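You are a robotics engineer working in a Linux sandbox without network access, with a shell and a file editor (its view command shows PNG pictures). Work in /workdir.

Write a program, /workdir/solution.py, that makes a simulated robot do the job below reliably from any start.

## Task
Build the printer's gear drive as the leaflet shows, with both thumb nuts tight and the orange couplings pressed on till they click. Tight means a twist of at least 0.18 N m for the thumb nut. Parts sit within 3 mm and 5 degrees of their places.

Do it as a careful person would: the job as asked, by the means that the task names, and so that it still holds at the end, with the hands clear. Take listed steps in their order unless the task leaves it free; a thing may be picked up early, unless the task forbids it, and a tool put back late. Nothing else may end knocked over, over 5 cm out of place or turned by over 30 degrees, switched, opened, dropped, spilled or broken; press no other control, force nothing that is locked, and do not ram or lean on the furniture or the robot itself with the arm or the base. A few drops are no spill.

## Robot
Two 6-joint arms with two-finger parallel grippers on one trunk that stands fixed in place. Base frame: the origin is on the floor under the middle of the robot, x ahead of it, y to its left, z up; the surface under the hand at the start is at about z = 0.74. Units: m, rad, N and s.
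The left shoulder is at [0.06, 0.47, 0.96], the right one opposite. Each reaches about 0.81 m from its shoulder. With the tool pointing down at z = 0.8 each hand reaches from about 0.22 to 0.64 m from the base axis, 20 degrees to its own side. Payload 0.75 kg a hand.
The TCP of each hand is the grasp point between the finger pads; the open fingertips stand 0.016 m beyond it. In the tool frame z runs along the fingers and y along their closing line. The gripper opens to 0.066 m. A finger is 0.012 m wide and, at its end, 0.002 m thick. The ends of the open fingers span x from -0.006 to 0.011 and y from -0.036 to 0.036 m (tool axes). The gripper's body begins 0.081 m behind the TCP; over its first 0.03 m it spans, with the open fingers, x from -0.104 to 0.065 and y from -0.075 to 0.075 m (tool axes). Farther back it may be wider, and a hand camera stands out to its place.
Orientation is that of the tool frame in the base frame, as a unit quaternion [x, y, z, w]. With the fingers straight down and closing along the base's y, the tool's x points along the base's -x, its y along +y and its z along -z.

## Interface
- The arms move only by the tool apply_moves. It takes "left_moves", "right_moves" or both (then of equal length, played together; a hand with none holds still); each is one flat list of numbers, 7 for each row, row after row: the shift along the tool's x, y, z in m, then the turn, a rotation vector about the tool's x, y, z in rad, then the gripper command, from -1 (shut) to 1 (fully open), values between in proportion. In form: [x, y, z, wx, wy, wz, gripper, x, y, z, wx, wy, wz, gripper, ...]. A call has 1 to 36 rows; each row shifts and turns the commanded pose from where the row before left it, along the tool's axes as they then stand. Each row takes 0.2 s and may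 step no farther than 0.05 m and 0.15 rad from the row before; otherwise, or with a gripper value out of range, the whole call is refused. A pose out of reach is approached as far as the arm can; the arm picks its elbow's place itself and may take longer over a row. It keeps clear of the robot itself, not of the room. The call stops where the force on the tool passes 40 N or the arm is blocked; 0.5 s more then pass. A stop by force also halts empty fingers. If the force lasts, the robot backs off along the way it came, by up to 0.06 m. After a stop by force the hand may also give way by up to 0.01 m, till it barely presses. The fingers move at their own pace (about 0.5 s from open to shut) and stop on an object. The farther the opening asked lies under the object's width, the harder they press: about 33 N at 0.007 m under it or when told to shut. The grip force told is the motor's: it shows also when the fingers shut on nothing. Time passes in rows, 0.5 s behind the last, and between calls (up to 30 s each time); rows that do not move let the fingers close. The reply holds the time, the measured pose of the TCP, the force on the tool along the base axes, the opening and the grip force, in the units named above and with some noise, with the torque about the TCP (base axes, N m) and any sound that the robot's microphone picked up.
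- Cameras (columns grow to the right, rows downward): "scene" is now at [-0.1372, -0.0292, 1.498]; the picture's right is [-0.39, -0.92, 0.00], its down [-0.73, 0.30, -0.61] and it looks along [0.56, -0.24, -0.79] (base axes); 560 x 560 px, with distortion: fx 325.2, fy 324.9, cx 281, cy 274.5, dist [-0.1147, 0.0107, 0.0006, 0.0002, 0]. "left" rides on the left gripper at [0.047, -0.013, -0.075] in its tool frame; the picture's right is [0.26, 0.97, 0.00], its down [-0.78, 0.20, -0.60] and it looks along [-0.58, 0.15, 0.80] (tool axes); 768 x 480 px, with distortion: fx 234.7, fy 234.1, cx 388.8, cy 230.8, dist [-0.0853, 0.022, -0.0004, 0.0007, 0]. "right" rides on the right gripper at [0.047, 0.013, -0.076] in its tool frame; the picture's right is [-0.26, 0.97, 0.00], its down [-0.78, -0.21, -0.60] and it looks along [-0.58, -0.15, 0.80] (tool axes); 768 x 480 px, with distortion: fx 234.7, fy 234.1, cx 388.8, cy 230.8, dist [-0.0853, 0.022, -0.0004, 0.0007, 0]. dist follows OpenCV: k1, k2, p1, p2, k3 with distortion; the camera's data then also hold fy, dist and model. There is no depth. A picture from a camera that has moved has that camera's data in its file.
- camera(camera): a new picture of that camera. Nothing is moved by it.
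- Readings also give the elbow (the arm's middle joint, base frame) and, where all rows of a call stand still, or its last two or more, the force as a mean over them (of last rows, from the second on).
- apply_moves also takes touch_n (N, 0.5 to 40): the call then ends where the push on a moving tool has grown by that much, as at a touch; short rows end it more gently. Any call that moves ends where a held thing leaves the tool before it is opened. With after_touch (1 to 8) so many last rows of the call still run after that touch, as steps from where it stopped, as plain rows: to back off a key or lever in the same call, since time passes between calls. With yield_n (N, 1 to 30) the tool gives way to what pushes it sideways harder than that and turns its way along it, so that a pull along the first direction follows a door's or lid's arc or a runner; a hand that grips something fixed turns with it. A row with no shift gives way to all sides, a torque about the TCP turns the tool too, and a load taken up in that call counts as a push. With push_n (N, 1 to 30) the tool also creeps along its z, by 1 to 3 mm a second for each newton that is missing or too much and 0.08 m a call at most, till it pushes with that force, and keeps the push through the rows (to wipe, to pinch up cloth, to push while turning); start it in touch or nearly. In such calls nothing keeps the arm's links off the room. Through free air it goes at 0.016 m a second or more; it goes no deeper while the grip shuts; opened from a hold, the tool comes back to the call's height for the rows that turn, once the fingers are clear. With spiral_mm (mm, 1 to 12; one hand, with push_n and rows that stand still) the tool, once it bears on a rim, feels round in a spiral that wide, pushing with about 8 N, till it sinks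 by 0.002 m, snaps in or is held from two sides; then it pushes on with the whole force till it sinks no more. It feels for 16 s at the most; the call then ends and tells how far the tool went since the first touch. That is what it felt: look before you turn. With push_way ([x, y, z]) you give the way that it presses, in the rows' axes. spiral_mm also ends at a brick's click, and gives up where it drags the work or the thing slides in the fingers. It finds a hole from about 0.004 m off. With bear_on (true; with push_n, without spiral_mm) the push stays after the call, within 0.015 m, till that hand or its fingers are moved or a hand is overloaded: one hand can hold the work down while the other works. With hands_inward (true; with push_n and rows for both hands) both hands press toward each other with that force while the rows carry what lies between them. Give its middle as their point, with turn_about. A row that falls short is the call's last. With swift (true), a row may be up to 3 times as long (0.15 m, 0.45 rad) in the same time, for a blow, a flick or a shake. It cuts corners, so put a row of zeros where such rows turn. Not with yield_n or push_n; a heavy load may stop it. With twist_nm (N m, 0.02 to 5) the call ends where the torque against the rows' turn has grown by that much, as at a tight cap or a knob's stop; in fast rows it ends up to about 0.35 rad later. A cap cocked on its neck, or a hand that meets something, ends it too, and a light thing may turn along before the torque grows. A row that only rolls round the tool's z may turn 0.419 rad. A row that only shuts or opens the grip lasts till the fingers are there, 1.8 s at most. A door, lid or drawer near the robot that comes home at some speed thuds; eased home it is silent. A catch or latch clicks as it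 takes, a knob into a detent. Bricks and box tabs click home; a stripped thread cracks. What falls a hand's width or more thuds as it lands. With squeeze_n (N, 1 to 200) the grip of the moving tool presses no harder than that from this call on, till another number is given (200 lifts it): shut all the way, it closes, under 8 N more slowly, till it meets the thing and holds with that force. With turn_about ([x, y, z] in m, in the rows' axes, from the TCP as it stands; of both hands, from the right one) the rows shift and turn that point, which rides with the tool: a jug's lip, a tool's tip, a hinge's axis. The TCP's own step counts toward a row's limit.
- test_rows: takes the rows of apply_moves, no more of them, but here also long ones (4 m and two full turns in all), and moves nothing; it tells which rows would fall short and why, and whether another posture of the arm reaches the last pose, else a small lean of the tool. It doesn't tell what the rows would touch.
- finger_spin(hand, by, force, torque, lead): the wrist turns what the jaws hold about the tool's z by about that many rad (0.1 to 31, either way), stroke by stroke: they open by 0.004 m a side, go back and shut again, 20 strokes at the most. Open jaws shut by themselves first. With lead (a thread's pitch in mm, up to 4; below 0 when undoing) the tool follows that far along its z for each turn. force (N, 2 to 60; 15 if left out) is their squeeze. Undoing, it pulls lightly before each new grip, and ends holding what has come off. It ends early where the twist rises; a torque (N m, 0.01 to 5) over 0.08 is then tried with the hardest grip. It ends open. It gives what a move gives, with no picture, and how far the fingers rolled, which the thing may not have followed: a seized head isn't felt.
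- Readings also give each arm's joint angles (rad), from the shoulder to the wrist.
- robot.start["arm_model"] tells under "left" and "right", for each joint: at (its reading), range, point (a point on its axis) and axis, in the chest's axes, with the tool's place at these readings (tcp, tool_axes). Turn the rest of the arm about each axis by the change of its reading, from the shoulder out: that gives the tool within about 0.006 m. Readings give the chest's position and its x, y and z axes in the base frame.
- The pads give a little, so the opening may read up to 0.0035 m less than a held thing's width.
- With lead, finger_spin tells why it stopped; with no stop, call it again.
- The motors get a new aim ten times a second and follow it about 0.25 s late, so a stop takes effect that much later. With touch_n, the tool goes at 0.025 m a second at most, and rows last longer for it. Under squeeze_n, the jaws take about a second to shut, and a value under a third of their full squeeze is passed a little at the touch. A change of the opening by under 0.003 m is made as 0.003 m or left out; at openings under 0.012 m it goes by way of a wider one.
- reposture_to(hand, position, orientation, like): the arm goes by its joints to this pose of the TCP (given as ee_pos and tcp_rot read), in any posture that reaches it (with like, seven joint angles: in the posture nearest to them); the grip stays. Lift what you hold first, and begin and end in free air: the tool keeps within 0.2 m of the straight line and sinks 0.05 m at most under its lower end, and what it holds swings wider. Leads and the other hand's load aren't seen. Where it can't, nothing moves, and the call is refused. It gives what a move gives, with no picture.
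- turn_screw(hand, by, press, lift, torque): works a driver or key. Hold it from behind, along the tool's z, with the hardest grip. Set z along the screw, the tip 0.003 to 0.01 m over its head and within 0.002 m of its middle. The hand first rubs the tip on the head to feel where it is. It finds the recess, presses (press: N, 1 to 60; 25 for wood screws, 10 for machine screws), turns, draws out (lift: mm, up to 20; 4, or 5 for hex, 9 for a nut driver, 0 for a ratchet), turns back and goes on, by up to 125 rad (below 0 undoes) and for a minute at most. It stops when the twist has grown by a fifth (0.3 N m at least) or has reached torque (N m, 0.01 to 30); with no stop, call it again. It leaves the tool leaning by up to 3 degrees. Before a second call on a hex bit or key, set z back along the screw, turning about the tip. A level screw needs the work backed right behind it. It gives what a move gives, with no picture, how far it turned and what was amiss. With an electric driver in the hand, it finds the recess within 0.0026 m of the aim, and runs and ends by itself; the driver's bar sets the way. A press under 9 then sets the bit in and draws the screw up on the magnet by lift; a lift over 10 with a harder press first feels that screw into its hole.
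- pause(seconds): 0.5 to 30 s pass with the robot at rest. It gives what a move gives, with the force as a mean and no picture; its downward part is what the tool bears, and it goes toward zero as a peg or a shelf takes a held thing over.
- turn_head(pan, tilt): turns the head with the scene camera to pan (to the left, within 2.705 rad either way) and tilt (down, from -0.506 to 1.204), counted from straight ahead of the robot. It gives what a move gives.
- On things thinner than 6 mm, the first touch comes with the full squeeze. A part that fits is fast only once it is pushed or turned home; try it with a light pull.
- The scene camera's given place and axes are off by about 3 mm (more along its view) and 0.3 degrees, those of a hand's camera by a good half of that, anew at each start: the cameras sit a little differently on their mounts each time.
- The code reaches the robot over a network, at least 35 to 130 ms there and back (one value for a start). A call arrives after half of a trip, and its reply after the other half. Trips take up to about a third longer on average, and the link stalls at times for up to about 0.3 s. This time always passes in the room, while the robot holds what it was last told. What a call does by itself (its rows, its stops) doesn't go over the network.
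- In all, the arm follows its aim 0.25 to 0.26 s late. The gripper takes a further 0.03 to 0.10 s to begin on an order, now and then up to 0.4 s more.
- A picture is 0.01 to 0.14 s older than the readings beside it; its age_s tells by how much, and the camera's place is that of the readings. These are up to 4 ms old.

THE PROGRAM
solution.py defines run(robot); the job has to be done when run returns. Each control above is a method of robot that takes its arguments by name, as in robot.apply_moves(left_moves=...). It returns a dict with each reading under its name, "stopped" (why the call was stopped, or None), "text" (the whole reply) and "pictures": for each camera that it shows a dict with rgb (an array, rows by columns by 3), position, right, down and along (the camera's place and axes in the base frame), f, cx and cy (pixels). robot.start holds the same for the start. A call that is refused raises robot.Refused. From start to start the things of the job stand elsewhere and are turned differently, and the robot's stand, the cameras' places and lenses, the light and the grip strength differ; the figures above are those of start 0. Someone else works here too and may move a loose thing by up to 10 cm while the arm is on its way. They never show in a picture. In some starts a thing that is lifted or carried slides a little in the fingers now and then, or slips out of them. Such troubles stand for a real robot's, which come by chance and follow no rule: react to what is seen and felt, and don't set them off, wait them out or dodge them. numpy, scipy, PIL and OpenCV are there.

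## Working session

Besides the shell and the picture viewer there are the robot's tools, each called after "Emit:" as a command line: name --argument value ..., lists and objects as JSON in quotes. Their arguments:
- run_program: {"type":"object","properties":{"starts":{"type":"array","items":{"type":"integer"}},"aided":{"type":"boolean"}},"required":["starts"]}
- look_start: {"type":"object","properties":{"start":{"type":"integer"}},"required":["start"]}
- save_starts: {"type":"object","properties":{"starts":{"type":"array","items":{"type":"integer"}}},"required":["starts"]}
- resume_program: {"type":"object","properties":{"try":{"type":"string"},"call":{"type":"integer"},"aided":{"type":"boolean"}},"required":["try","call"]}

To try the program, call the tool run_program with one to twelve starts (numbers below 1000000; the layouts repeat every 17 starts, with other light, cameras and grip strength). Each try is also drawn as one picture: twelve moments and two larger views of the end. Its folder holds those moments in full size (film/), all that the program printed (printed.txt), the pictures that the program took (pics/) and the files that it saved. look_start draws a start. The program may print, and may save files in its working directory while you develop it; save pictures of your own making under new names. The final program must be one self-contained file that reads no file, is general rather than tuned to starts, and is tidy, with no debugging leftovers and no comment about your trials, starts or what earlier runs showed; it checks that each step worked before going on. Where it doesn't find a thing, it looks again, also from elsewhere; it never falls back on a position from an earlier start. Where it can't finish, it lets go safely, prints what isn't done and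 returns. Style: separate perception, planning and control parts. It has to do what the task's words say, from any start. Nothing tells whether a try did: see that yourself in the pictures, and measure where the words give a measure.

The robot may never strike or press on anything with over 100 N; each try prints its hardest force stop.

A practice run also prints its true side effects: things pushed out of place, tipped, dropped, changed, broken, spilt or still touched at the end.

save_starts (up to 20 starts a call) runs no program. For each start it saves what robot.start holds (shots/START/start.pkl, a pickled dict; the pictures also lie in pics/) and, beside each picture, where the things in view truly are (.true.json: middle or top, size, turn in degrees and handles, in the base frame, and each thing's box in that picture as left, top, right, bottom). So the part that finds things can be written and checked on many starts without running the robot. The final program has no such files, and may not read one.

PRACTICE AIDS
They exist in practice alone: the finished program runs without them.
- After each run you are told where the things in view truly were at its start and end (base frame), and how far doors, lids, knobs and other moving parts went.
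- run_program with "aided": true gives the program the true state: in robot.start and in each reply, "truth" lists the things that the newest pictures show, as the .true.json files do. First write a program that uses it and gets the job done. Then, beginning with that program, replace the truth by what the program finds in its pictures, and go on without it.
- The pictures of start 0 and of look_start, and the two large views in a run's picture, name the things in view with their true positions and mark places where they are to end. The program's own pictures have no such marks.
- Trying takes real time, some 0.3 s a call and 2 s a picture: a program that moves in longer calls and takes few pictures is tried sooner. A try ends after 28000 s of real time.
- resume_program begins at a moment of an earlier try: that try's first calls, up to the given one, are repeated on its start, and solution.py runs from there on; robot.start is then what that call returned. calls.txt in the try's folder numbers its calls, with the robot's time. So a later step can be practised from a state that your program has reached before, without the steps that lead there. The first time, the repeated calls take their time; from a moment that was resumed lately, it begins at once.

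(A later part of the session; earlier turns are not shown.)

View /workdir/start0/pics/000_scene.png

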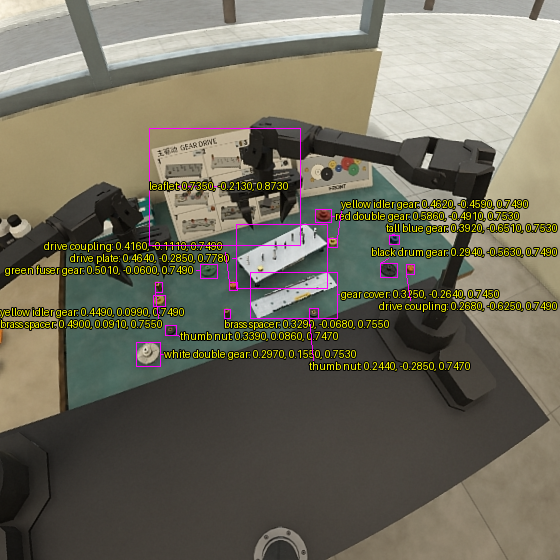

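```bash
cd /workdir && wc -l w/e*.py && cat w/e6.py | cut -c1-260; cat w/e5.py | cut -c1-260 | head -120
```

```text
   22 w/e1.py
   21 w/e2.py
   20 w/e3.py
   33 w/e4.py
   19 w/e5.py
   11 w/e6.py
   34 w/exlib.py
  160 total
def run(robot):
    arms={s:Arm(robot,s) for s in('left','right')}; log=[]; seen={}
    t=truth(robot,'drive plate')[0]; plate=level_pose(*t['centre'][:2],PLATE_Z,t['yaw']*DEG)
    arms['left'].travel(PARKED['left'])
    for s in('right','left'):
        a=arms[s]
        for p in SURVEY[s]+plate_looks(a.chain,s,plate):
            st=a.travel(p,rest=2); r=a.reading; c=robot.camera(camera=s); print(s,st,to_twist(inverse(p)@a.pose)*1e3,a.force,r['clock'])
            log.append((s,dict(r),dict(c)))
        a.travel(PARKED[s])
    pickle.dump((dict(robot.start),log),open('log.pkl','wb'))
K=np.array([43,265,227,10.4,37,10.4])
def run(robot):
    a=Arm(robot,'right'); plate=devcal(robot,a); yaw=15
    held=dpick(a,SPACER,(.329,-.068),30); seat=SPACER_SEATS[0]; plate=dengage(a,plate,seat,held,yaw)
    for z in(.026,.017,.008,.001):
        a.move(dtarget(plate,seat,held,yaw,z),step=.003); print('down',rel(a,plate,seat,held))
    a.set_opening(.024); a.move(raised(a.pose,.05)); a.look()
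    seat=COUPLING_SEATS[1]; held=dpick(a,COUPLING,(.416,-.111),30); plate=dengage(a,plate,seat,held,yaw,.005,.001); a.look()
    for f in range(7):
        J=a.chain.forward(a.joints)[1]; p=(a.pose@held)[:3,3]-a.pose[:3,3]; F=np.array([0,0,-3.5]); jsend(a,J.T@np.r_[F,np.cross(p,F)]/K,2)
        print('  push',f,rel(a,plate,seat,held),tail(a))
        if a.reading['stopped'] or 'click' in a.reading['text']: break
    dplate(a,plate); a._lose_aim(); a.move(a.pose)
    a.set_opening(.032); a.move(raised(a.pose,.05)); a.look()
    held=dpick(a,NUT,(.244,-.285),30,0); seat=NUT_SEATS[0]; plate=dengage(a,plate,seat,held,yaw,.004,.0005); a.look()
    for k in range(3):
        r=a._take(robot.finger_spin(hand='right',by=31,lead=1.0,torque=.25)); a._lose_aim(); print('spin',rel(a,plate,seat,held),r['stopped'],tail(a)); dplate(a,plate)
        if r['stopped']: break
    a.grip=.2; a.move(raised(a.pose,.05)); a.look(); a.move(tool_at(.40,-.25,.86,15,25)); a.look()
```

```bash
cd /workdir && ls runs/017_start0 runs/017_start0/film; cat runs/017_start0/printed.txt | head -20; head -30 runs/017_start0/calls.txt | cut -c1-200; grep -n "MARK\|gear\b.*[0-9]$" runs/017_start0/out.txt | grep -v pick | tail -30
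```

```text
runs/017_start0:
calls.txt
film
film.png
marks.pkl
out.txt
pics
printed.txt
solution.py

runs/017_start0/film:
00_0s.png
01_28s.png
02_52s.png
03_91s.png
04_118s.png
05_156s.png
06_197s.png
07_246s.png
08_311s.png
09_407s.png
10_507s.png
11_594s.png
1 2.0 s apply_moves
2 4.0 s apply_moves
3 4.1 s camera
4 6.1 s apply_moves
5 6.2 s camera
6 9.2 s apply_moves
7 9.2 s camera
8 16.3 s apply_moves
9 16.3 s camera
10 20.3 s apply_moves
11 20.4 s camera
12 22.2 s apply_moves
13 22.3 s camera
14 24.9 s apply_moves
15 24.9 s camera
16 27.9 s apply_moves
17 28.0 s camera
18 33.0 s apply_moves
19 33.1 s camera
20 36.3 s apply_moves
21 36.4 s camera
22 38.4 s apply_moves
23 38.4 s camera
24 40.9 s apply_moves
25 40.9 s camera
26 44.1 s apply_moves
27 48.1 s apply_moves
28 48.2 s camera
29 51.8 s apply_moves
30 51.9 s camera
1:MARK 0
24:MARK 38
72:MARK 113
98:MARK 158
99:blue gear 222.2
120:blue gear 273.0
138:MARK 213
139:red gear 298.3
157:MARK 238
158:white gear 323.3
182:MARK 283
183:middle yellow gear 374.6
204:MARK 313
205:outer yellow gear 408.9
232:outer yellow gear 490.3
249:MARK 394
250:green gear 517.6
274:MARK 432
275:black gear 558.0
297:MARK 466
```

```bash
cd /workdir && cat runs/014_start9/solution.py | tail -45 | cut -c1-240; cat runs/014_start9/out.txt | cut -c1-200 | tail -70
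```

```text
    def settle(self, pose, tolerance=0.7 * MM, height_tolerance=1.0 * MM, tries=4):
        """Creeps up on a pose close by till the tool's readings agree with it."""
        for _ in range(tries):
            miss = pose[:3, 3] - self.pose[:3, 3]
            if np.linalg.norm(miss[:2]) < tolerance and abs(miss[2]) < height_tolerance:
                return True
            self.move(pose)
        return False

    def set_opening(self, opening, **options):
        self._set_grip(opening)
        return self._send([self.aim], **options)

    def push(self, force, point):
        """Presses harder by that force at a point, without sliding sideways: each joint leads by its share."""
        jacobian = self.chain.forward(self.joints)[1]
        wrench = np.r_[force, np.cross(point - self.pose[:3, 3], force)]
        aim = self.chain.solve(self.aim, self.joints) + jacobian.T @ wrench / self.STIFFNESS
        return self._send(self._steps(self.aim, self.chain.pose(aim), 2 * MM))

    def roll(self, angle, pace=0.41, **options):
        """Turns the last joint alone, clockwise as seen from above."""
        count = int(np.ceil(abs(angle) / pace))
        return self._send([self.aim @ level_pose(0, 0, 0, angle * (k + 1) / count) for k in range(count)], **options)


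import pickle, builtins, time, traceback
np.set_printoptions(precision=2,suppress=True,linewidth=200)
_f=open('out.txt','w')
def print(*a): builtins.print(*a,file=_f,flush=True)
def truth(robot,name): return [t for t in robot.start['truth'] if t['name']==name]


def run(robot):
    arms={s:Arm(robot,s) for s in('left','right')}; log=[]; seen={}
    t=truth(robot,'drive plate')[0]; plate=level_pose(*t['centre'][:2],PLATE_Z,t['yaw']*DEG)
    arms['left'].travel(PARKED['left'])
    for s in('right','left'):
        a=arms[s]
        for p in SURVEY[s]+plate_looks(a.chain,s,plate):
            st=a.travel(p,rest=2); r=a.reading; c=robot.camera(camera=s); print(s,st,to_twist(inverse(p)@a.pose)*1e3,a.force,r['clock'])
            log.append((s,dict(r),dict(c)))
        a.travel(PARKED[s])
    pickle.dump((dict(robot.start),log),open('log.pkl','wb'))
right None [-0.01  0.25  1.32 -4.33  3.52  6.58] [11.4  9.8  1.5] 4.1
right None [-0.33 -0.84 -1.35 -2.08 -6.92  0.45] [ 7.6  9.1 -0.3] 6.3
right None [  2.99   0.51   1.6  -14.03   5.78   0.48] [ 9.7 -1.3  2.8] 9.7
right None [  4.97   5.19   6.05 -13.9   14.55   7.21] [-10.8   1.4  -1.3] 11.8
right None [ -3.21   4.51  -2.61   7.47 -12.02  -7.2 ] [-10.2  -6.6  -2.3] 15.0
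right None [-3.19 -3.02 -2.62  4.1  -6.61  6.58] [-10.9 -11.1  -3.7] 17.2
right None [-0.67  0.72 -0.1  -7.35 -1.61 -3.98] [3.4 1.9 5.7] 20.4
right None [ 0.21  1.42  0.2  -3.84  4.17 -5.  ] [-5.5 -6.5  1.7] 25.6
right None [ 0.39 -0.76  0.8  -2.65 -1.75  7.05] [-11.6 -11.8  -3. ] 28.9
right None [-2.22  0.94 -1.89 -0.71 -1.5  -1.26] [10.3 11.9 -0.7] 31.2
right None [ 1.68 -2.53  2.28 -0.11  5.47  9.93] [-12.2  -8.7  -0.1] 33.7
left None [  4.12  -0.06   4.36 -16.46   2.67   0.7 ] [-6.1  9.2 -2.2] 38.4
left None [-3.01  4.49 -0.71 -3.57  4.2  -3.5 ] [-7.5  9.  -1.7] 40.4
left None [-0.83  0.54  0.26  6.34 -3.89 -5.94] [-13.2  13.3  -4.6] 42.1
left None [-2.37 -3.72  0.58  0.43  0.14  8.35] [  9.  -14.8  -0.8] 44.9
left None [-0.49  1.27  1.59  1.35 -1.69  6.43] [-6.8 15.3 -1.3] 48.1
left None [   4.33   -2.38   -0.89  257.76  258.99 2509.04] [ 10.8 -17.   -1.1] 55.6
```

```bash
cd /workdir && sed -n 140,300p runs/017_start0/out.txt | grep -v "^   #" | cut -c1-150
```

```text
 pick right red gear [ 586.82 -490.37] -2.21 0.0 30.0 298.3
   locate 1 48 84 [-0.59  0.2 ] [0.62 0.41]
   at [ 0.35  0.03 -0.38 -2.06 -3.31  1.77] [-4.   0.2 -2.2]
   shut 11.5
   held [ 4.63 -0.11 34.59] 30 62 [ 4.53 -0.43 34.01] 18 18 [ 4.38 -0.36 34.01]
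   plate 195 223 [-0.42 -0.06 -0.18  1.21  1.7   1.51]
   hold 18 18 [ 0.01  0.01 -0.  ] 11.5
   engage [ 0.57 -0.05  2.46] [-0.22  0.04 -5.74] [1.6 0.8 3.8]
   down -12.5 [ -0.09  -0.04 -12.3 ] [2.6 1.7 5.4]
   down -19.0 [  0.04   0.24 -19.68] [2.2 0.4 4.4]
   down -25.5 [  0.05  -0.06 -24.89] [2.7 1.1 4.9]
   down -32.0 [  0.1   -0.06 -32.03] [-0.8  0.5  7.6]
   plate 152 172 [ 0.47  0.1   0.08  2.89  3.29 -1.98]
MARK 238
white gear 323.3
 pick left white gear [297.3  156.06] -53.52 0.0 43.62 246.3
   locate 1 47 86 [0.48 0.27] [-0.13  0.17]
   at [-1.16  0.11 -0.14  3.09  7.23 -3.8 ] [-2.3  2.6  3.9]
   shut 11.9
   put [260.  50.] [ 1.29 -0.3  -0.62] [-4.2  9.3  3.9] 11.9
 pick right white gear [261.29  49.7 ] 39.03 0.0 13.85 326.2
   locate 1 49 85 [-0.87  0.59] [-0.17 -0.15]
   at [ 1.46  1.15  1.76  4.22 -5.14  0.56] [-0.4  0.5 -7.2]
   shut 11.9
   held [ 1.91 -1.35 34.79] 22 63 [ 1.15 -0.2  34.25] 20 20 [ 0.44 -0.39 34.25]
   plate 189 199 [-0.37 -0.04 -0.43 -2.67  0.35 -0.24]
   hold 20 20 [0.01 0.01 0.  ] 11.9
   engage [ 0.29 -0.12  3.41] [-0.66  0.23 -4.92] [-1.2  0.1  4.1]
   down -12.5 [ -0.31   0.64 -12.55] [2.3 2.  5.4]
   down -19.0 [ -0.43   0.28 -18.91] [2.6 2.  4.5]
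   down -25.5 [ -0.19   0.33 -25.42] [2.3 3.2 4.1]
   down -32.0 [ -0.36   0.19 -31.23] [-0.1  1.7  4.8]
   plate 195 198 [ 0.37  0.06 -0.06 -6.41 -0.31  0.38]
MARK 283
middle yellow gear 374.6
 pick right yellow gear [ 462.15 -458.74] -58.37 0.0 14.07 374.6
   locate 1 33 67 [ 0.02 -0.01] [-0.25 -0.49]
   at [ 0.16 -0.27 -0.62 -2.03  4.45  4.05] [11.7  0.5 -8.2]
   shut 11.5
   held [ 2.42  1.39 25.79] 18 41 [ 2.5  -0.07 25.69] 18 20 [ 2.43 -0.18 25.69]
   plate 161 169 [ 0.03  0.03 -0.36 -6.21  0.87  0.16]
   hold 18 20 [-0.01 -0.04  0.  ] 11.5
   engage [ 0.16 -0.61  3.49] [ 1.19  1.89 -0.54] [ 2.9  1.4 16.2]
   plate 161 171 [-0.03  0.23 -0.28 -3.38  1.61 -0.04]
   hold 18 19 [ 0.06 -0.18  0.  ] 11.5
   engage [-0.84  0.19  3.42] [-1.18  0.51 -4.77] [0.1 1.6 3.6]
   down -11.67 [ -1.13   0.26 -11.26] [2.2 1.7 5.3]
   down -17.33 [ -1.15  -0.1  -17.43] [-1.   0.7  4.2]
   down -23.0 [ -1.05  -0.37 -23.34] [1.6 2.7 4.5]
   plate 180 183 [ 0.02  0.06 -0.12 -7.    0.34  0.04]
MARK 313
outer yellow gear 408.9
 pick left yellow gear [449.88 100.56] -43.84 0.0 55.5 346.7
   locate 1 27 67 [ 0.31 -0.52] [-0.14  0.13]
   at [-1.14  1.06 -1.24  5.94  3.91 -0.85] [-4.1  3.9  1. ]
   shut 11.9
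   put [370.   0.] [ 0.77 -1.84  0.9 ] [ 4.8 -7.1  1.1] 11.9
 pick right yellow gear [370.77  -1.84] 56.6 0.0 40.11 412.3
   locate 1 29 67 [-2.05 -0.85] [-0.16 -0.08]
   at [-0.54 -1.57 -0.4  -3.97  8.32  2.39] [2.2 4.  4. ]
   shut 27.7
outer yellow gear: the fingers shut to 28 mm, which does not fit the yellow gear
   plate 290 304 [ 0.93 -0.55  0.06 -0.32 -0.16  4.35]
   plate 244 252 [-0.62  0.67  0.1  -0.07 -4.03 -1.89]
layout [ 464.18 -284.28] -77.86 cover (array([ 324., -264.]), np.float64(-87.0)) 6 parts, least weight 0.08
outer yellow gear 490.3
 pick right yellow gear [370.04  -1.84] 56.66 0.0 39.81 490.3
   locate 1 31 67 [-0.4  -0.39] [0.69 0.34]
   at [ 1.73  0.46 -1.79  0.48 -8.52 -1.5 ] [-11.  -16.8   3. ]
   shut 11.5
   held [ 1.94 -1.24 27.01] 14 40 [ 1.82  0.16 26.69] 19 20 [ 1.96 -0.39 26.68]
   plate 155 167 [ 0.71 -0.73 -0.28 12.94  1.67  2.6 ]
   hold 19 20 [ 0.01 -0.03 -0.  ] 11.5
   engage [ 0.24 -0.27  4.92] [-0.27  0.48 -5.84] [ 0.3 -0.2  4.3]
   down -11.67 [ -0.1    0.22 -11.54] [-5.2 -1.9  3.2]
   down -17.33 [  0.     0.19 -16.43] [2.  1.1 4.4]
   down -23.0 [ -0.17   0.31 -22.27] [2.3 0.9 6. ]
   plate 169 174 [-0.06  0.16 -0.23 14.05  0.83  0.32]
MARK 394
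green gear 517.6
 pick right green gear [501.22 -58.09] 43.17 8.0 37.83 517.6
   locate 1 41 81 [ 0.15 -1.11] [-0.   -0.31]
   at [-0.5  -0.02  0.05  0.99 -0.02 -0.66] [10.8 11.1 -3.8]
   shut 11.2
   put [410. -30.] [-0.45 -0.51 -0.04] [-6.7 -7.9  4.7] 11.2
 pick right green gear [409.55 -30.51] 51.67 0.0 38.5 534.6
   locate 1 42 78 [-0.06  2.73] [ 0.07 -0.59]
   at [-0.55  0.24 -0.99  0.89  2.9   2.72] [2.7 2.3 4.2]
   shut 11.2
   held [ 3.86  0.44 24.91] 18 53 [ 3.12 -0.22 24.39] 18 19 [ 3.03 -0.14 24.39]
   plate 191 210 [-0.38  0.14  0.2  -0.18 -3.1  -1.67]
   hold 18 19 [-0.   -0.02  0.  ] 11.2
   engage [0.73 0.18 2.89] [ 0.14  0.17 -6.07] [2.3 0.6 5. ]
   down -12.25 [  0.18  -0.71 -11.52] [-0.9 -1.1  5. ]
   down -18.5 [ -0.05  -0.15 -19.07] [ 0.3 -0.3  4.7]
   down -24.75 [  0.18   0.12 -23.87] [ 1.  -0.6  4.8]
   down -31.0 [  0.07  -0.27 -30.82] [-0.3  0.6  4.6]
   plate 179 197 [ 0.29  0.2   0.09 -0.31 -0.11 -0.04]
MARK 432
black gear 558.0
 pick right black gear [ 293.51 -563.04] -21.88 0.0 27.13 558.0
   locate 1 59 80 [0.58 0.44] [-0.07  0.28]
   at [ 0.43  0.41  0.2  -2.61 -1.7  -3.93] [-0.9 -0.2 -0.6]
   shut 11.9
   held [ 2.88  0.21 24.98] 47 55 [ 2.51 -0.25 24.61] 18 19 [ 2.35 -0.27 24.61]
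   plate 197 200 [ 0.78 -0.1  -0.15  0.02  0.66 -0.12]
   hold 18 19 [-0.01 -0.01 -0.  ] 11.9
   engage [ 0.21 -0.25  2.9 ] [ 0.49 -0.26 -0.09] [-5.  -2.7 14.3]
   plate 197 201 [-0.22 -0.17 -0.05 -0.89  1.17  0.24]
   hold 18 19 [ 0.01 -0.11 -0.  ] 11.9
   engage [ 0.13 -0.02  1.74] [-0.57  0.1  -4.11] [1.3 2.4 4.8]
   down -12.25 [ -0.44   0.31 -11.98] [1.7 1.3 4. ]
   down -18.5 [ -0.76   0.09 -18.36] [2.4 1.3 4.4]
   down -24.75 [ -0.75   0.16 -24.84] [0.7 2.  5.2]
   down -31.0 [ -0.42   0.07 -30.69] [-6.1 -2.6  4.2]
   plate 206 207 [ 0.02 -0.05 -0.27  0.13  0.18 -0.34]
MARK 466
```

```bash
cd /workdir && for r in 011_start0 012_start0; do echo == $r; awk '/^def run/{p=1} p' runs/$r/solution.py | tail -32 | cut -c1-260; cut -c1-210 runs/$r/out.txt | tail -62; done
```

```text
== 011_start0
def run(robot):
    r=robot.start; print(list(r.keys()))
    def show(tag,r):
        print(tag,r.get('clock'),np.array(r['right_ee_pos'])*1e3,r['right_joint angles'][6],r['right_wrist_force'],r['right_wrist_torque'],r['right_width'],r['right_grip_force'],r['stopped'],r.get('heard'))
    def nut():
        r=robot.camera(camera='right'); print('   ',[ (t['centre'],t['yaw']) for t in r['truth'] if t['name']=='thumb nut' and t['centre'][2]>.78])
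    def roll(by,g,dz=0,**k):
        n=int(np.ceil(abs(by)/.41)); return robot.apply_moves(right_moves=[0,0,dz/n,0,0,by/n,g]*n,**k)
    r=robot.apply_moves(right_moves=[0,0,0,0,0,0,-1]); show('s',r); nut()
    for k in range(8):
        q=r['right_joint angles'][6]
        r=roll(2.9-q,-1,twist_nm=.3); show('fwd',r); nut()
        if r['stopped']: break
        r=robot.apply_moves(right_moves=[0,0,0,0,0,0,.1]); show('open',r)
        r=roll(-2.9-r['right_joint angles'][6],.1); show('back',r)
        r=robot.apply_moves(right_moves=[0,0,0,0,0,0,-1]); show('shut',r)
    robot.apply_moves(right_moves=[0,0,0,0,0,0,.3]); robot.apply_moves(right_moves=[0,0,-.04,0,0,0,.3]); nut()
['stopped', 'text', 'clock', 'left_ee_pos', 'left_tcp_rot', 'left_wrist_force', 'left_wrist_torque', 'left_width', 'left_grip_force', 'left_joint angles', 'left_elbow', 'right_ee_pos', 'right_tcp_rot', 'right_w
s 94.9 [ 451.9 -170.1  831.2] 0.393 [0.9, -0.2, 13.0] [-0.26, 0.36, 0.01] 0.0248 32.9 None None
    [([0.452, -0.172, 0.819], -14.0)]
fwd 97.0 [ 452.5 -169.7  830.8] 2.88 [1.6, 2.4, 11.5] [-0.19, 0.44, -0.01] 0.0248 33.2 None None
    [([0.452, -0.172, 0.818], -157.0)]
open 98.0 [ 453.1 -169.9  827.8] 2.892 [2.7, 2.2, 4.0] [-0.06, 0.28, -0.06] 0.0356 0.1 None None
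back 101.6 [ 451.4 -171.1  825.2] -2.896 [1.2, 1.6, 1.9] [-0.27, 0.17, 0.04] 0.0356 0.1 None None
shut 102.6 [ 451.3 -170.4  824.9] -2.901 [6.8, 6.0, 5.6] [-0.23, 0.3, -0.04] 0.0248 33.0 None None
fwd 106.1 [ 451.1 -170.9  824.1] 2.892 [-5.2, -3.3, 0.3] [0.22, -0.28, 0.06] 0.0248 33.7 None None
    [([0.451, -0.173, 0.818], -129.0)]
open 107.2 [ 451.2 -170.8  824. ] 2.904 [1.6, 1.9, 2.0] [-0.21, 0.22, 0.01] 0.0367 0.0 None None
back 110.9 [ 451.2 -171.1  824.1] -2.901 [-3.2, -3.1, 2.2] [-0.05, 0.05, -0.02] 0.0367 0.1 None None
shut 111.9 [ 451.  -170.6  824.1] -2.901 [-0.1, -0.7, 2.4] [-0.1, 0.24, -0.02] 0.0248 33.6 None None
fwd 115.6 [ 450.8 -171.2  823.5] 2.894 [-3.4, -2.8, 1.2] [0.15, 0.41, 0.0] 0.0248 33.2 None None
    [([0.451, -0.173, 0.817], -102.0)]
open 116.6 [ 450.9 -171.1  823.5] 2.897 [-6.4, -3.9, -0.3] [0.03, -0.08, -0.01] 0.0356 0.1 None None
back 120.2 [ 451.  -172.2  823.3] -2.89 [-0.6, -0.6, 0.6] [-0.11, -0.04, 0.06] 0.0356 0.0 None None
shut 121.2 [ 450.5 -171.4  823.2] -2.892 [-3.5, -2.6, -0.1] [0.06, 0.02, 0.03] 0.0248 32.5 None None
fwd 124.7 [ 450.  -172.   822.2] 2.885 [2.5, 1.6, 4.5] [-0.05, 0.2, 0.06] 0.0248 33.4 None None
    [([0.45, -0.173, 0.816], -72.0)]
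open 125.8 [ 450.  -172.   822.2] 2.89 [-6.9, -4.8, 1.1] [0.05, -0.09, 0.04] 0.0367 0.0 None None
back 129.3 [ 450.8 -171.7  822.5] -2.887 [2.2, 2.1, 0.5] [-0.27, 0.17, 0.03] 0.0367 0.0 None None
shut 130.3 [ 450.5 -171.2  822.5] -2.89 [-3.7, -1.7, 0.1] [0.14, -0.19, 0.07] 0.0248 32.9 None None
fwd 133.9 [ 450.3 -171.2  822. ] 2.883 [2.4, 2.1, 0.1] [0.01, 0.45, -0.01] 0.0248 33.8 None None
    [([0.45, -0.174, 0.815], -44.0)]
open 134.9 [ 450.3 -171.2  822. ] 2.889 [-1.3, -0.6, -0.3] [0.04, -0.1, 0.03] 0.0367 0.0 None None
back 138.5 [ 450.3 -172.7  822.1] -2.885 [-6.1, -5.1, -0.2] [0.06, -0.2, 0.06] 0.0367 0.0 None None
shut 139.5 [ 450.2 -171.6  822. ] -2.889 [3.0, 3.0, 1.1] [-0.35, 0.21, 0.02] 0.0245 32.9 None None
fwd 143.1 [ 450.3 -171.8  821.5] 2.885 [-4.9, -3.2, -0.5] [0.25, -0.21, 0.1] 0.0245 32.8 None None
    [([0.45, -0.174, 0.814], -16.0)]
open 144.1 [ 450.2 -171.9  822.2] 2.89 [-8.1, -6.0, 0.6] [0.1, -0.15, 0.02] 0.0367 0.0 None None
back 147.7 [ 450.9 -172.2  821.3] -2.887 [-0.7, -1.3, -1.9] [0.18, -0.24, 0.02] 0.0367 0.1 None None
shut 148.6 [ 450.6 -171.8  821.3] -2.892 [-2.7, -3.0, 0.8] [0.1, -0.17, -0.06] 0.0245 32.8 None None
fwd 152.2 [ 450.1 -171.8  820.8] 2.885 [-3.9, -4.0, -0.4] [0.37, -0.17, 0.05] 0.0245 33.4 None None
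    [([0.45, -0.174, 0.813], 12.0)]
open 153.2 [ 449.7 -172.1  820.8] 2.89 [-6.4, -4.9, -1.5] [0.18, -0.25, 0.02] 0.0364 0.0 None None
back 156.8 [ 450.2 -172.1  821. ] -2.889 [0.6, 1.3, -0.7] [-0.09, 0.23, -0.07] 0.0364 0.1 None None
shut 157.8 [ 450.1 -171.8  821. ] -2.894 [-5.5, -4.1, -0.3] [0.1, -0.2, 0.02] 0.0245 32.8 None None
fwd 161.4 [ 450.  -171.7  820.5] 2.887 [-0.3, -1.0, 0.3] [0.11, 0.19, 0.05] 0.0241 33.1 None None
    [([0.45, -0.174, 0.812], 38.0)]
open 162.4 [ 449.7 -172.   820.6] 2.894 [-6.7, -5.0, -1.6] [0.18, -0.25, 0.05] 0.0364 0.1 None None
back 166.0 [ 450.2 -171.9  820.7] -2.885 [-2.3, -2.1, -0.4] [0.15, -0.05, -0.07] 0.0364 0.1 None None
shut 167.0 [ 450.2 -171.8  820.7] -2.892 [-4.9, -4.4, -0.6] [0.25, -0.3, 0.02] 0.0241 33.0 None None
    [([0.45, -0.174, 0.812], 38.0)]
== 012_start0
def run(robot):
    r=robot.start
    def show(tag,r):
        print(tag,r.get('clock'),np.array(r['right_ee_pos'])*1e3,r['right_joint angles'][6],r['right_wrist_force'],r['right_wrist_torque'],r['right_width'],r['right_grip_force'],r['stopped'],r.get('heard'))
    def nut():
        r=robot.camera(camera='right'); print('   ',[ (t['centre'],t['yaw']) for t in r['truth'] if t['name'] in('thumb nut','drive plate') and t['centre'][2]>.77])
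    def roll(by,g,dz=0,st=.41,**k):
        n=int(np.ceil(abs(by)/st)); return robot.apply_moves(right_moves=[0,0,dz/n,0,0,by/n,g]*n,**k)
    r=robot.apply_moves(right_moves=[0,0,-.004,0,0,0,.1]*1+[0,0,0,0,0,0,.1]); show('s',r)
    r=robot.apply_moves(right_moves=[0,0,0,0,0,0,-1]); show('shut',r); nut()
    for k in range(3):
        q=r['right_joint angles'][6]
        r=roll(2.9-q,-1,st=.17,twist_nm=.1); show('fwd',r); nut()
        if r['stopped']: break
        r=robot.apply_moves(right_moves=[0,0,0,0,0,0,.1]); show('open',r)
        r=roll(-2.9-r['right_joint angles'][6],.1); show('back',r)
        r=robot.apply_moves(right_moves=[0,0,0,0,0,0,-1]); show('shut',r)
    print(r['text'])
    for k in range(24):
        r=roll(.03 if k<12 else .08,-1); show('inc',r)
        if k%4==3: nut()
    robot.apply_moves(right_moves=[0,0,0,0,0,0,.3]); robot.apply_moves(right_moves=[0,0,-.04,0,0,0,.3]); nut()
shut 168.0 [ 449.6 -172.1  820.8] -2.896 [-1.5, -0.1, 0.5] [-0.11, -0.23, 0.02] 0.0241 32.9 None None
    [([0.463, -0.287, 0.778], -77.0), ([0.45, -0.174, 0.812], 38.0)]
fwd 179.6 [ 447.9 -172.4  820.6] 2.896 [0.9, 1.8, 0.1] [0.14, 0.2, -0.02] 0.0241 33.4 None None
    [([0.461, -0.287, 0.778], -76.0), ([0.447, -0.175, 0.811], 66.0)]
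open 180.7 [ 448.1 -172.2  821.4] 2.901 [-7.3, -4.3, -2.6] [0.26, -0.18, -0.04] 0.036 0.0 None None
back 184.4 [ 449.1 -172.4  821.9] -2.894 [5.1, 4.3, -2.9] [-0.09, 0.25, -0.08] 0.036 0.1 None None
shut 185.3 [ 449.  -172.1  821.9] -2.896 [0.6, 0.4, 0.5] [0.22, 0.05, -0.02] 0.0241 33.0 None None
fwd 188.9 [ 448.9 -173.5  821.8] -1.401 [-0.6, 0.8, -0.3] [0.0, -0.17, -0.22] 0.0241 32.8 stopped in row 10 (right hand): the torque grew by the amount asked; the commanded pose is now the measured one None
    [([0.462, -0.288, 0.778], -77.0), ([0.448, -0.175, 0.811], -19.0)]
clock: 188.9
left_ee_pos: [0.3448, 0.0731, 0.9728]
left_tcp_rot: [0.003, 1.0, 0.009, -0.003]
left_wrist_force: [0.2, -0.7, 1.2]
left_wrist_torque: [0.0, -0.02, 0.02]
left_width: 0.0659
left_grip_force: 0.0
left_joint angles: [0.949, 0.489, 0.0, 1.162, -0.003, 1.51, 0.944]
left_elbow: [0.1729, 0.313, 1.1971]
right_ee_pos: [0.4489, -0.1735, 0.8218]
right_tcp_rot: [0.866, -0.499, 0.017, 0.02]
right_wrist_force: [-0.6, 0.8, -0.3]
right_wrist_torque: [0.0, -0.17, -0.22]
right_width: 0.0241
right_grip_force: 32.8
right_joint angles: [0.67, 0.651, 0.0, 1.41, -0.052, 1.105, -1.401]
right_elbow: [0.2401, -0.328, 1.1628]
right joints allow a turn about the tool's z of: [4.363, -1.571]
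chest position: [0.0, -0.0001, 0.9601]
chest axes: [[1.0, 0.0, 0.0], [0.0, 1.0, 0.0], [0.0, 0.0, 1.0]]
head pan, tilt: [-0.396, 0.913]
stopped in row 10 (right hand): the torque grew by the amount asked; the commanded pose is now the measured one
inc 189.8 [ 448.9 -173.5  821.9] -1.405 [-4.5, -1.9, 0.2] [0.24, -0.37, 0.12] 0.0241 33.0 None None
inc 190.5 [ 448.9 -173.5  821.9] -1.401 [-4.5, -5.3, -0.1] [0.33, -0.38, 0.28] 0.0241 33.4 None None
inc 191.3 [ 448.9 -173.5  821.8] -1.372 [4.2, 2.9, 1.8] [-0.25, 0.14, 0.32] 0.0241 33.1 None None
inc 192.1 [ 448.8 -173.5  821.9] -1.342 [-6.1, -6.0, 1.0] [0.33, -0.42, 0.31] 0.0241 32.6 None None
    [([0.462, -0.288, 0.778], -77.0), ([0.448, -0.175, 0.811], -22.0)]
inc 192.9 [ 448.8 -173.4  821.8] -1.318 [4.5, 3.0, 1.3] [-0.24, 0.08, 0.4] 0.0241 33.1 None None
inc 193.9 [ 448.8 -173.4  821.8] -1.29 [-3.1, -2.5, 0.1] [0.29, -0.34, 0.34] 0.0241 33.0 None None
inc 194.8 [ 448.9 -173.4  821.8] -1.257 [2.3, 0.8, 1.5] [0.0, -0.06, 0.32] 0.0241 32.6 None None
inc 195.5 [ 448.8 -173.3  821.8] -1.229 [4.0, 2.4, 2.2] [-0.15, 0.07, 0.4] 0.0241 32.5 None None
    [([0.462, -0.288, 0.778], -77.0), ([0.448, -0.175, 0.811], -27.0)]
inc 196.4 [ 448.7 -173.3  821.8] -1.203 [0.5, -0.4, -0.1] [0.02, -0.17, 0.46] 0.0241 33.1 None None
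inc 197.1 [ 448.7 -173.3  821.8] -1.178 [0.9, 0.6, -0.2] [-0.12, 0.06, 0.45] 0.0241 33.5 None None
inc 197.9 [ 448.7 -173.3  821.8] -1.147 [0.2, -0.9, 0.3] [-0.11, -0.02, 0.49] 0.0241 33.0 None None
inc 198.7 [ 448.7 -173.3  821.8] -1.121 [0.6, -0.8, -0.1] [0.03, -0.19, 0.48] 0.0241 33.3 None None
    [([0.462, -0.288, 0.778], -77.0), ([0.448, -0.175, 0.811], -31.0)]
inc 199.5 [ 448.7 -173.4  821.8] -1.044 [1.3, 0.0, 1.6] [0.29, -0.34, 0.56] 0.0245 32.6 None None
inc 200.3 [ 448.7 -174.   821.8] -0.963 [-3.0, -3.5, 0.2] [0.15, -0.36, 0.57] 0.0245 33.0 None None
inc 201.1 [ 448.9 -174.9  821.8] -0.874 [1.8, 0.4, 3.5] [0.28, -0.15, 0.38] 0.0245 32.9 None None
inc 201.8 [ 448.3 -175.9  821.9] -0.775 [-1.1, -1.1, 2.6] [0.28, -0.1, 0.23] 0.0241 33.1 None None
    [([0.462, -0.288, 0.778], -77.0), ([0.449, -0.175, 0.811], -37.0)]
inc 202.7 [ 448.3 -176.3  821.9] -0.705 [-0.6, -0.4, 4.4] [0.13, -0.08, 0.34] 0.0238 33.3 None None
inc 203.5 [ 448.3 -176.6  821.8] -0.634 [-0.4, -1.0, 3.1] [0.02, -0.02, 0.41] 0.0238 32.5 None None
inc 204.2 [ 448.1 -177.1  821.8] -0.525 [1.8, -0.3, 5.6] [0.12, -0.16, 0.22] 0.0234 33.0 None None
inc 205.0 [ 447.8 -177.4  821.8] -0.452 [-0.5, -2.4, -0.8] [0.01, -0.14, 0.23] 0.023 33.3 None None
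    [([0.462, -0.286, 0.778], -78.0), ([0.45, -0.173, 0.811], -38.0)]
inc 205.8 [ 447.3 -177.5  821.8] -0.36 [-4.8, -4.6, 5.2] [0.07, -0.16, 0.19] 0.022 32.8 None None
inc 206.6 [ 448.6 -176.5  821.8] -0.291 [-2.0, -1.2, 3.7] [-0.3, 0.11, 0.25] 0.0216 33.3 None None
inc 207.4 [ 448.2 -176.3  821.7] -0.222 [0.0, 0.4, 5.6] [0.13, -0.05, 0.33] 0.0209 32.9 None None
inc 208.2 [ 447.7 -176.1  821.7] -0.147 [0.6, -0.2, 5.3] [0.04, -0.03, 0.41] 0.0209 33.0 None None
    [([0.464, -0.284, 0.778], -79.0), ([0.455, -0.171, 0.811], -40.0)]
    [([0.464, -0.284, 0.778], -79.0), ([0.455, -0.171, 0.811], -40.0)]
```

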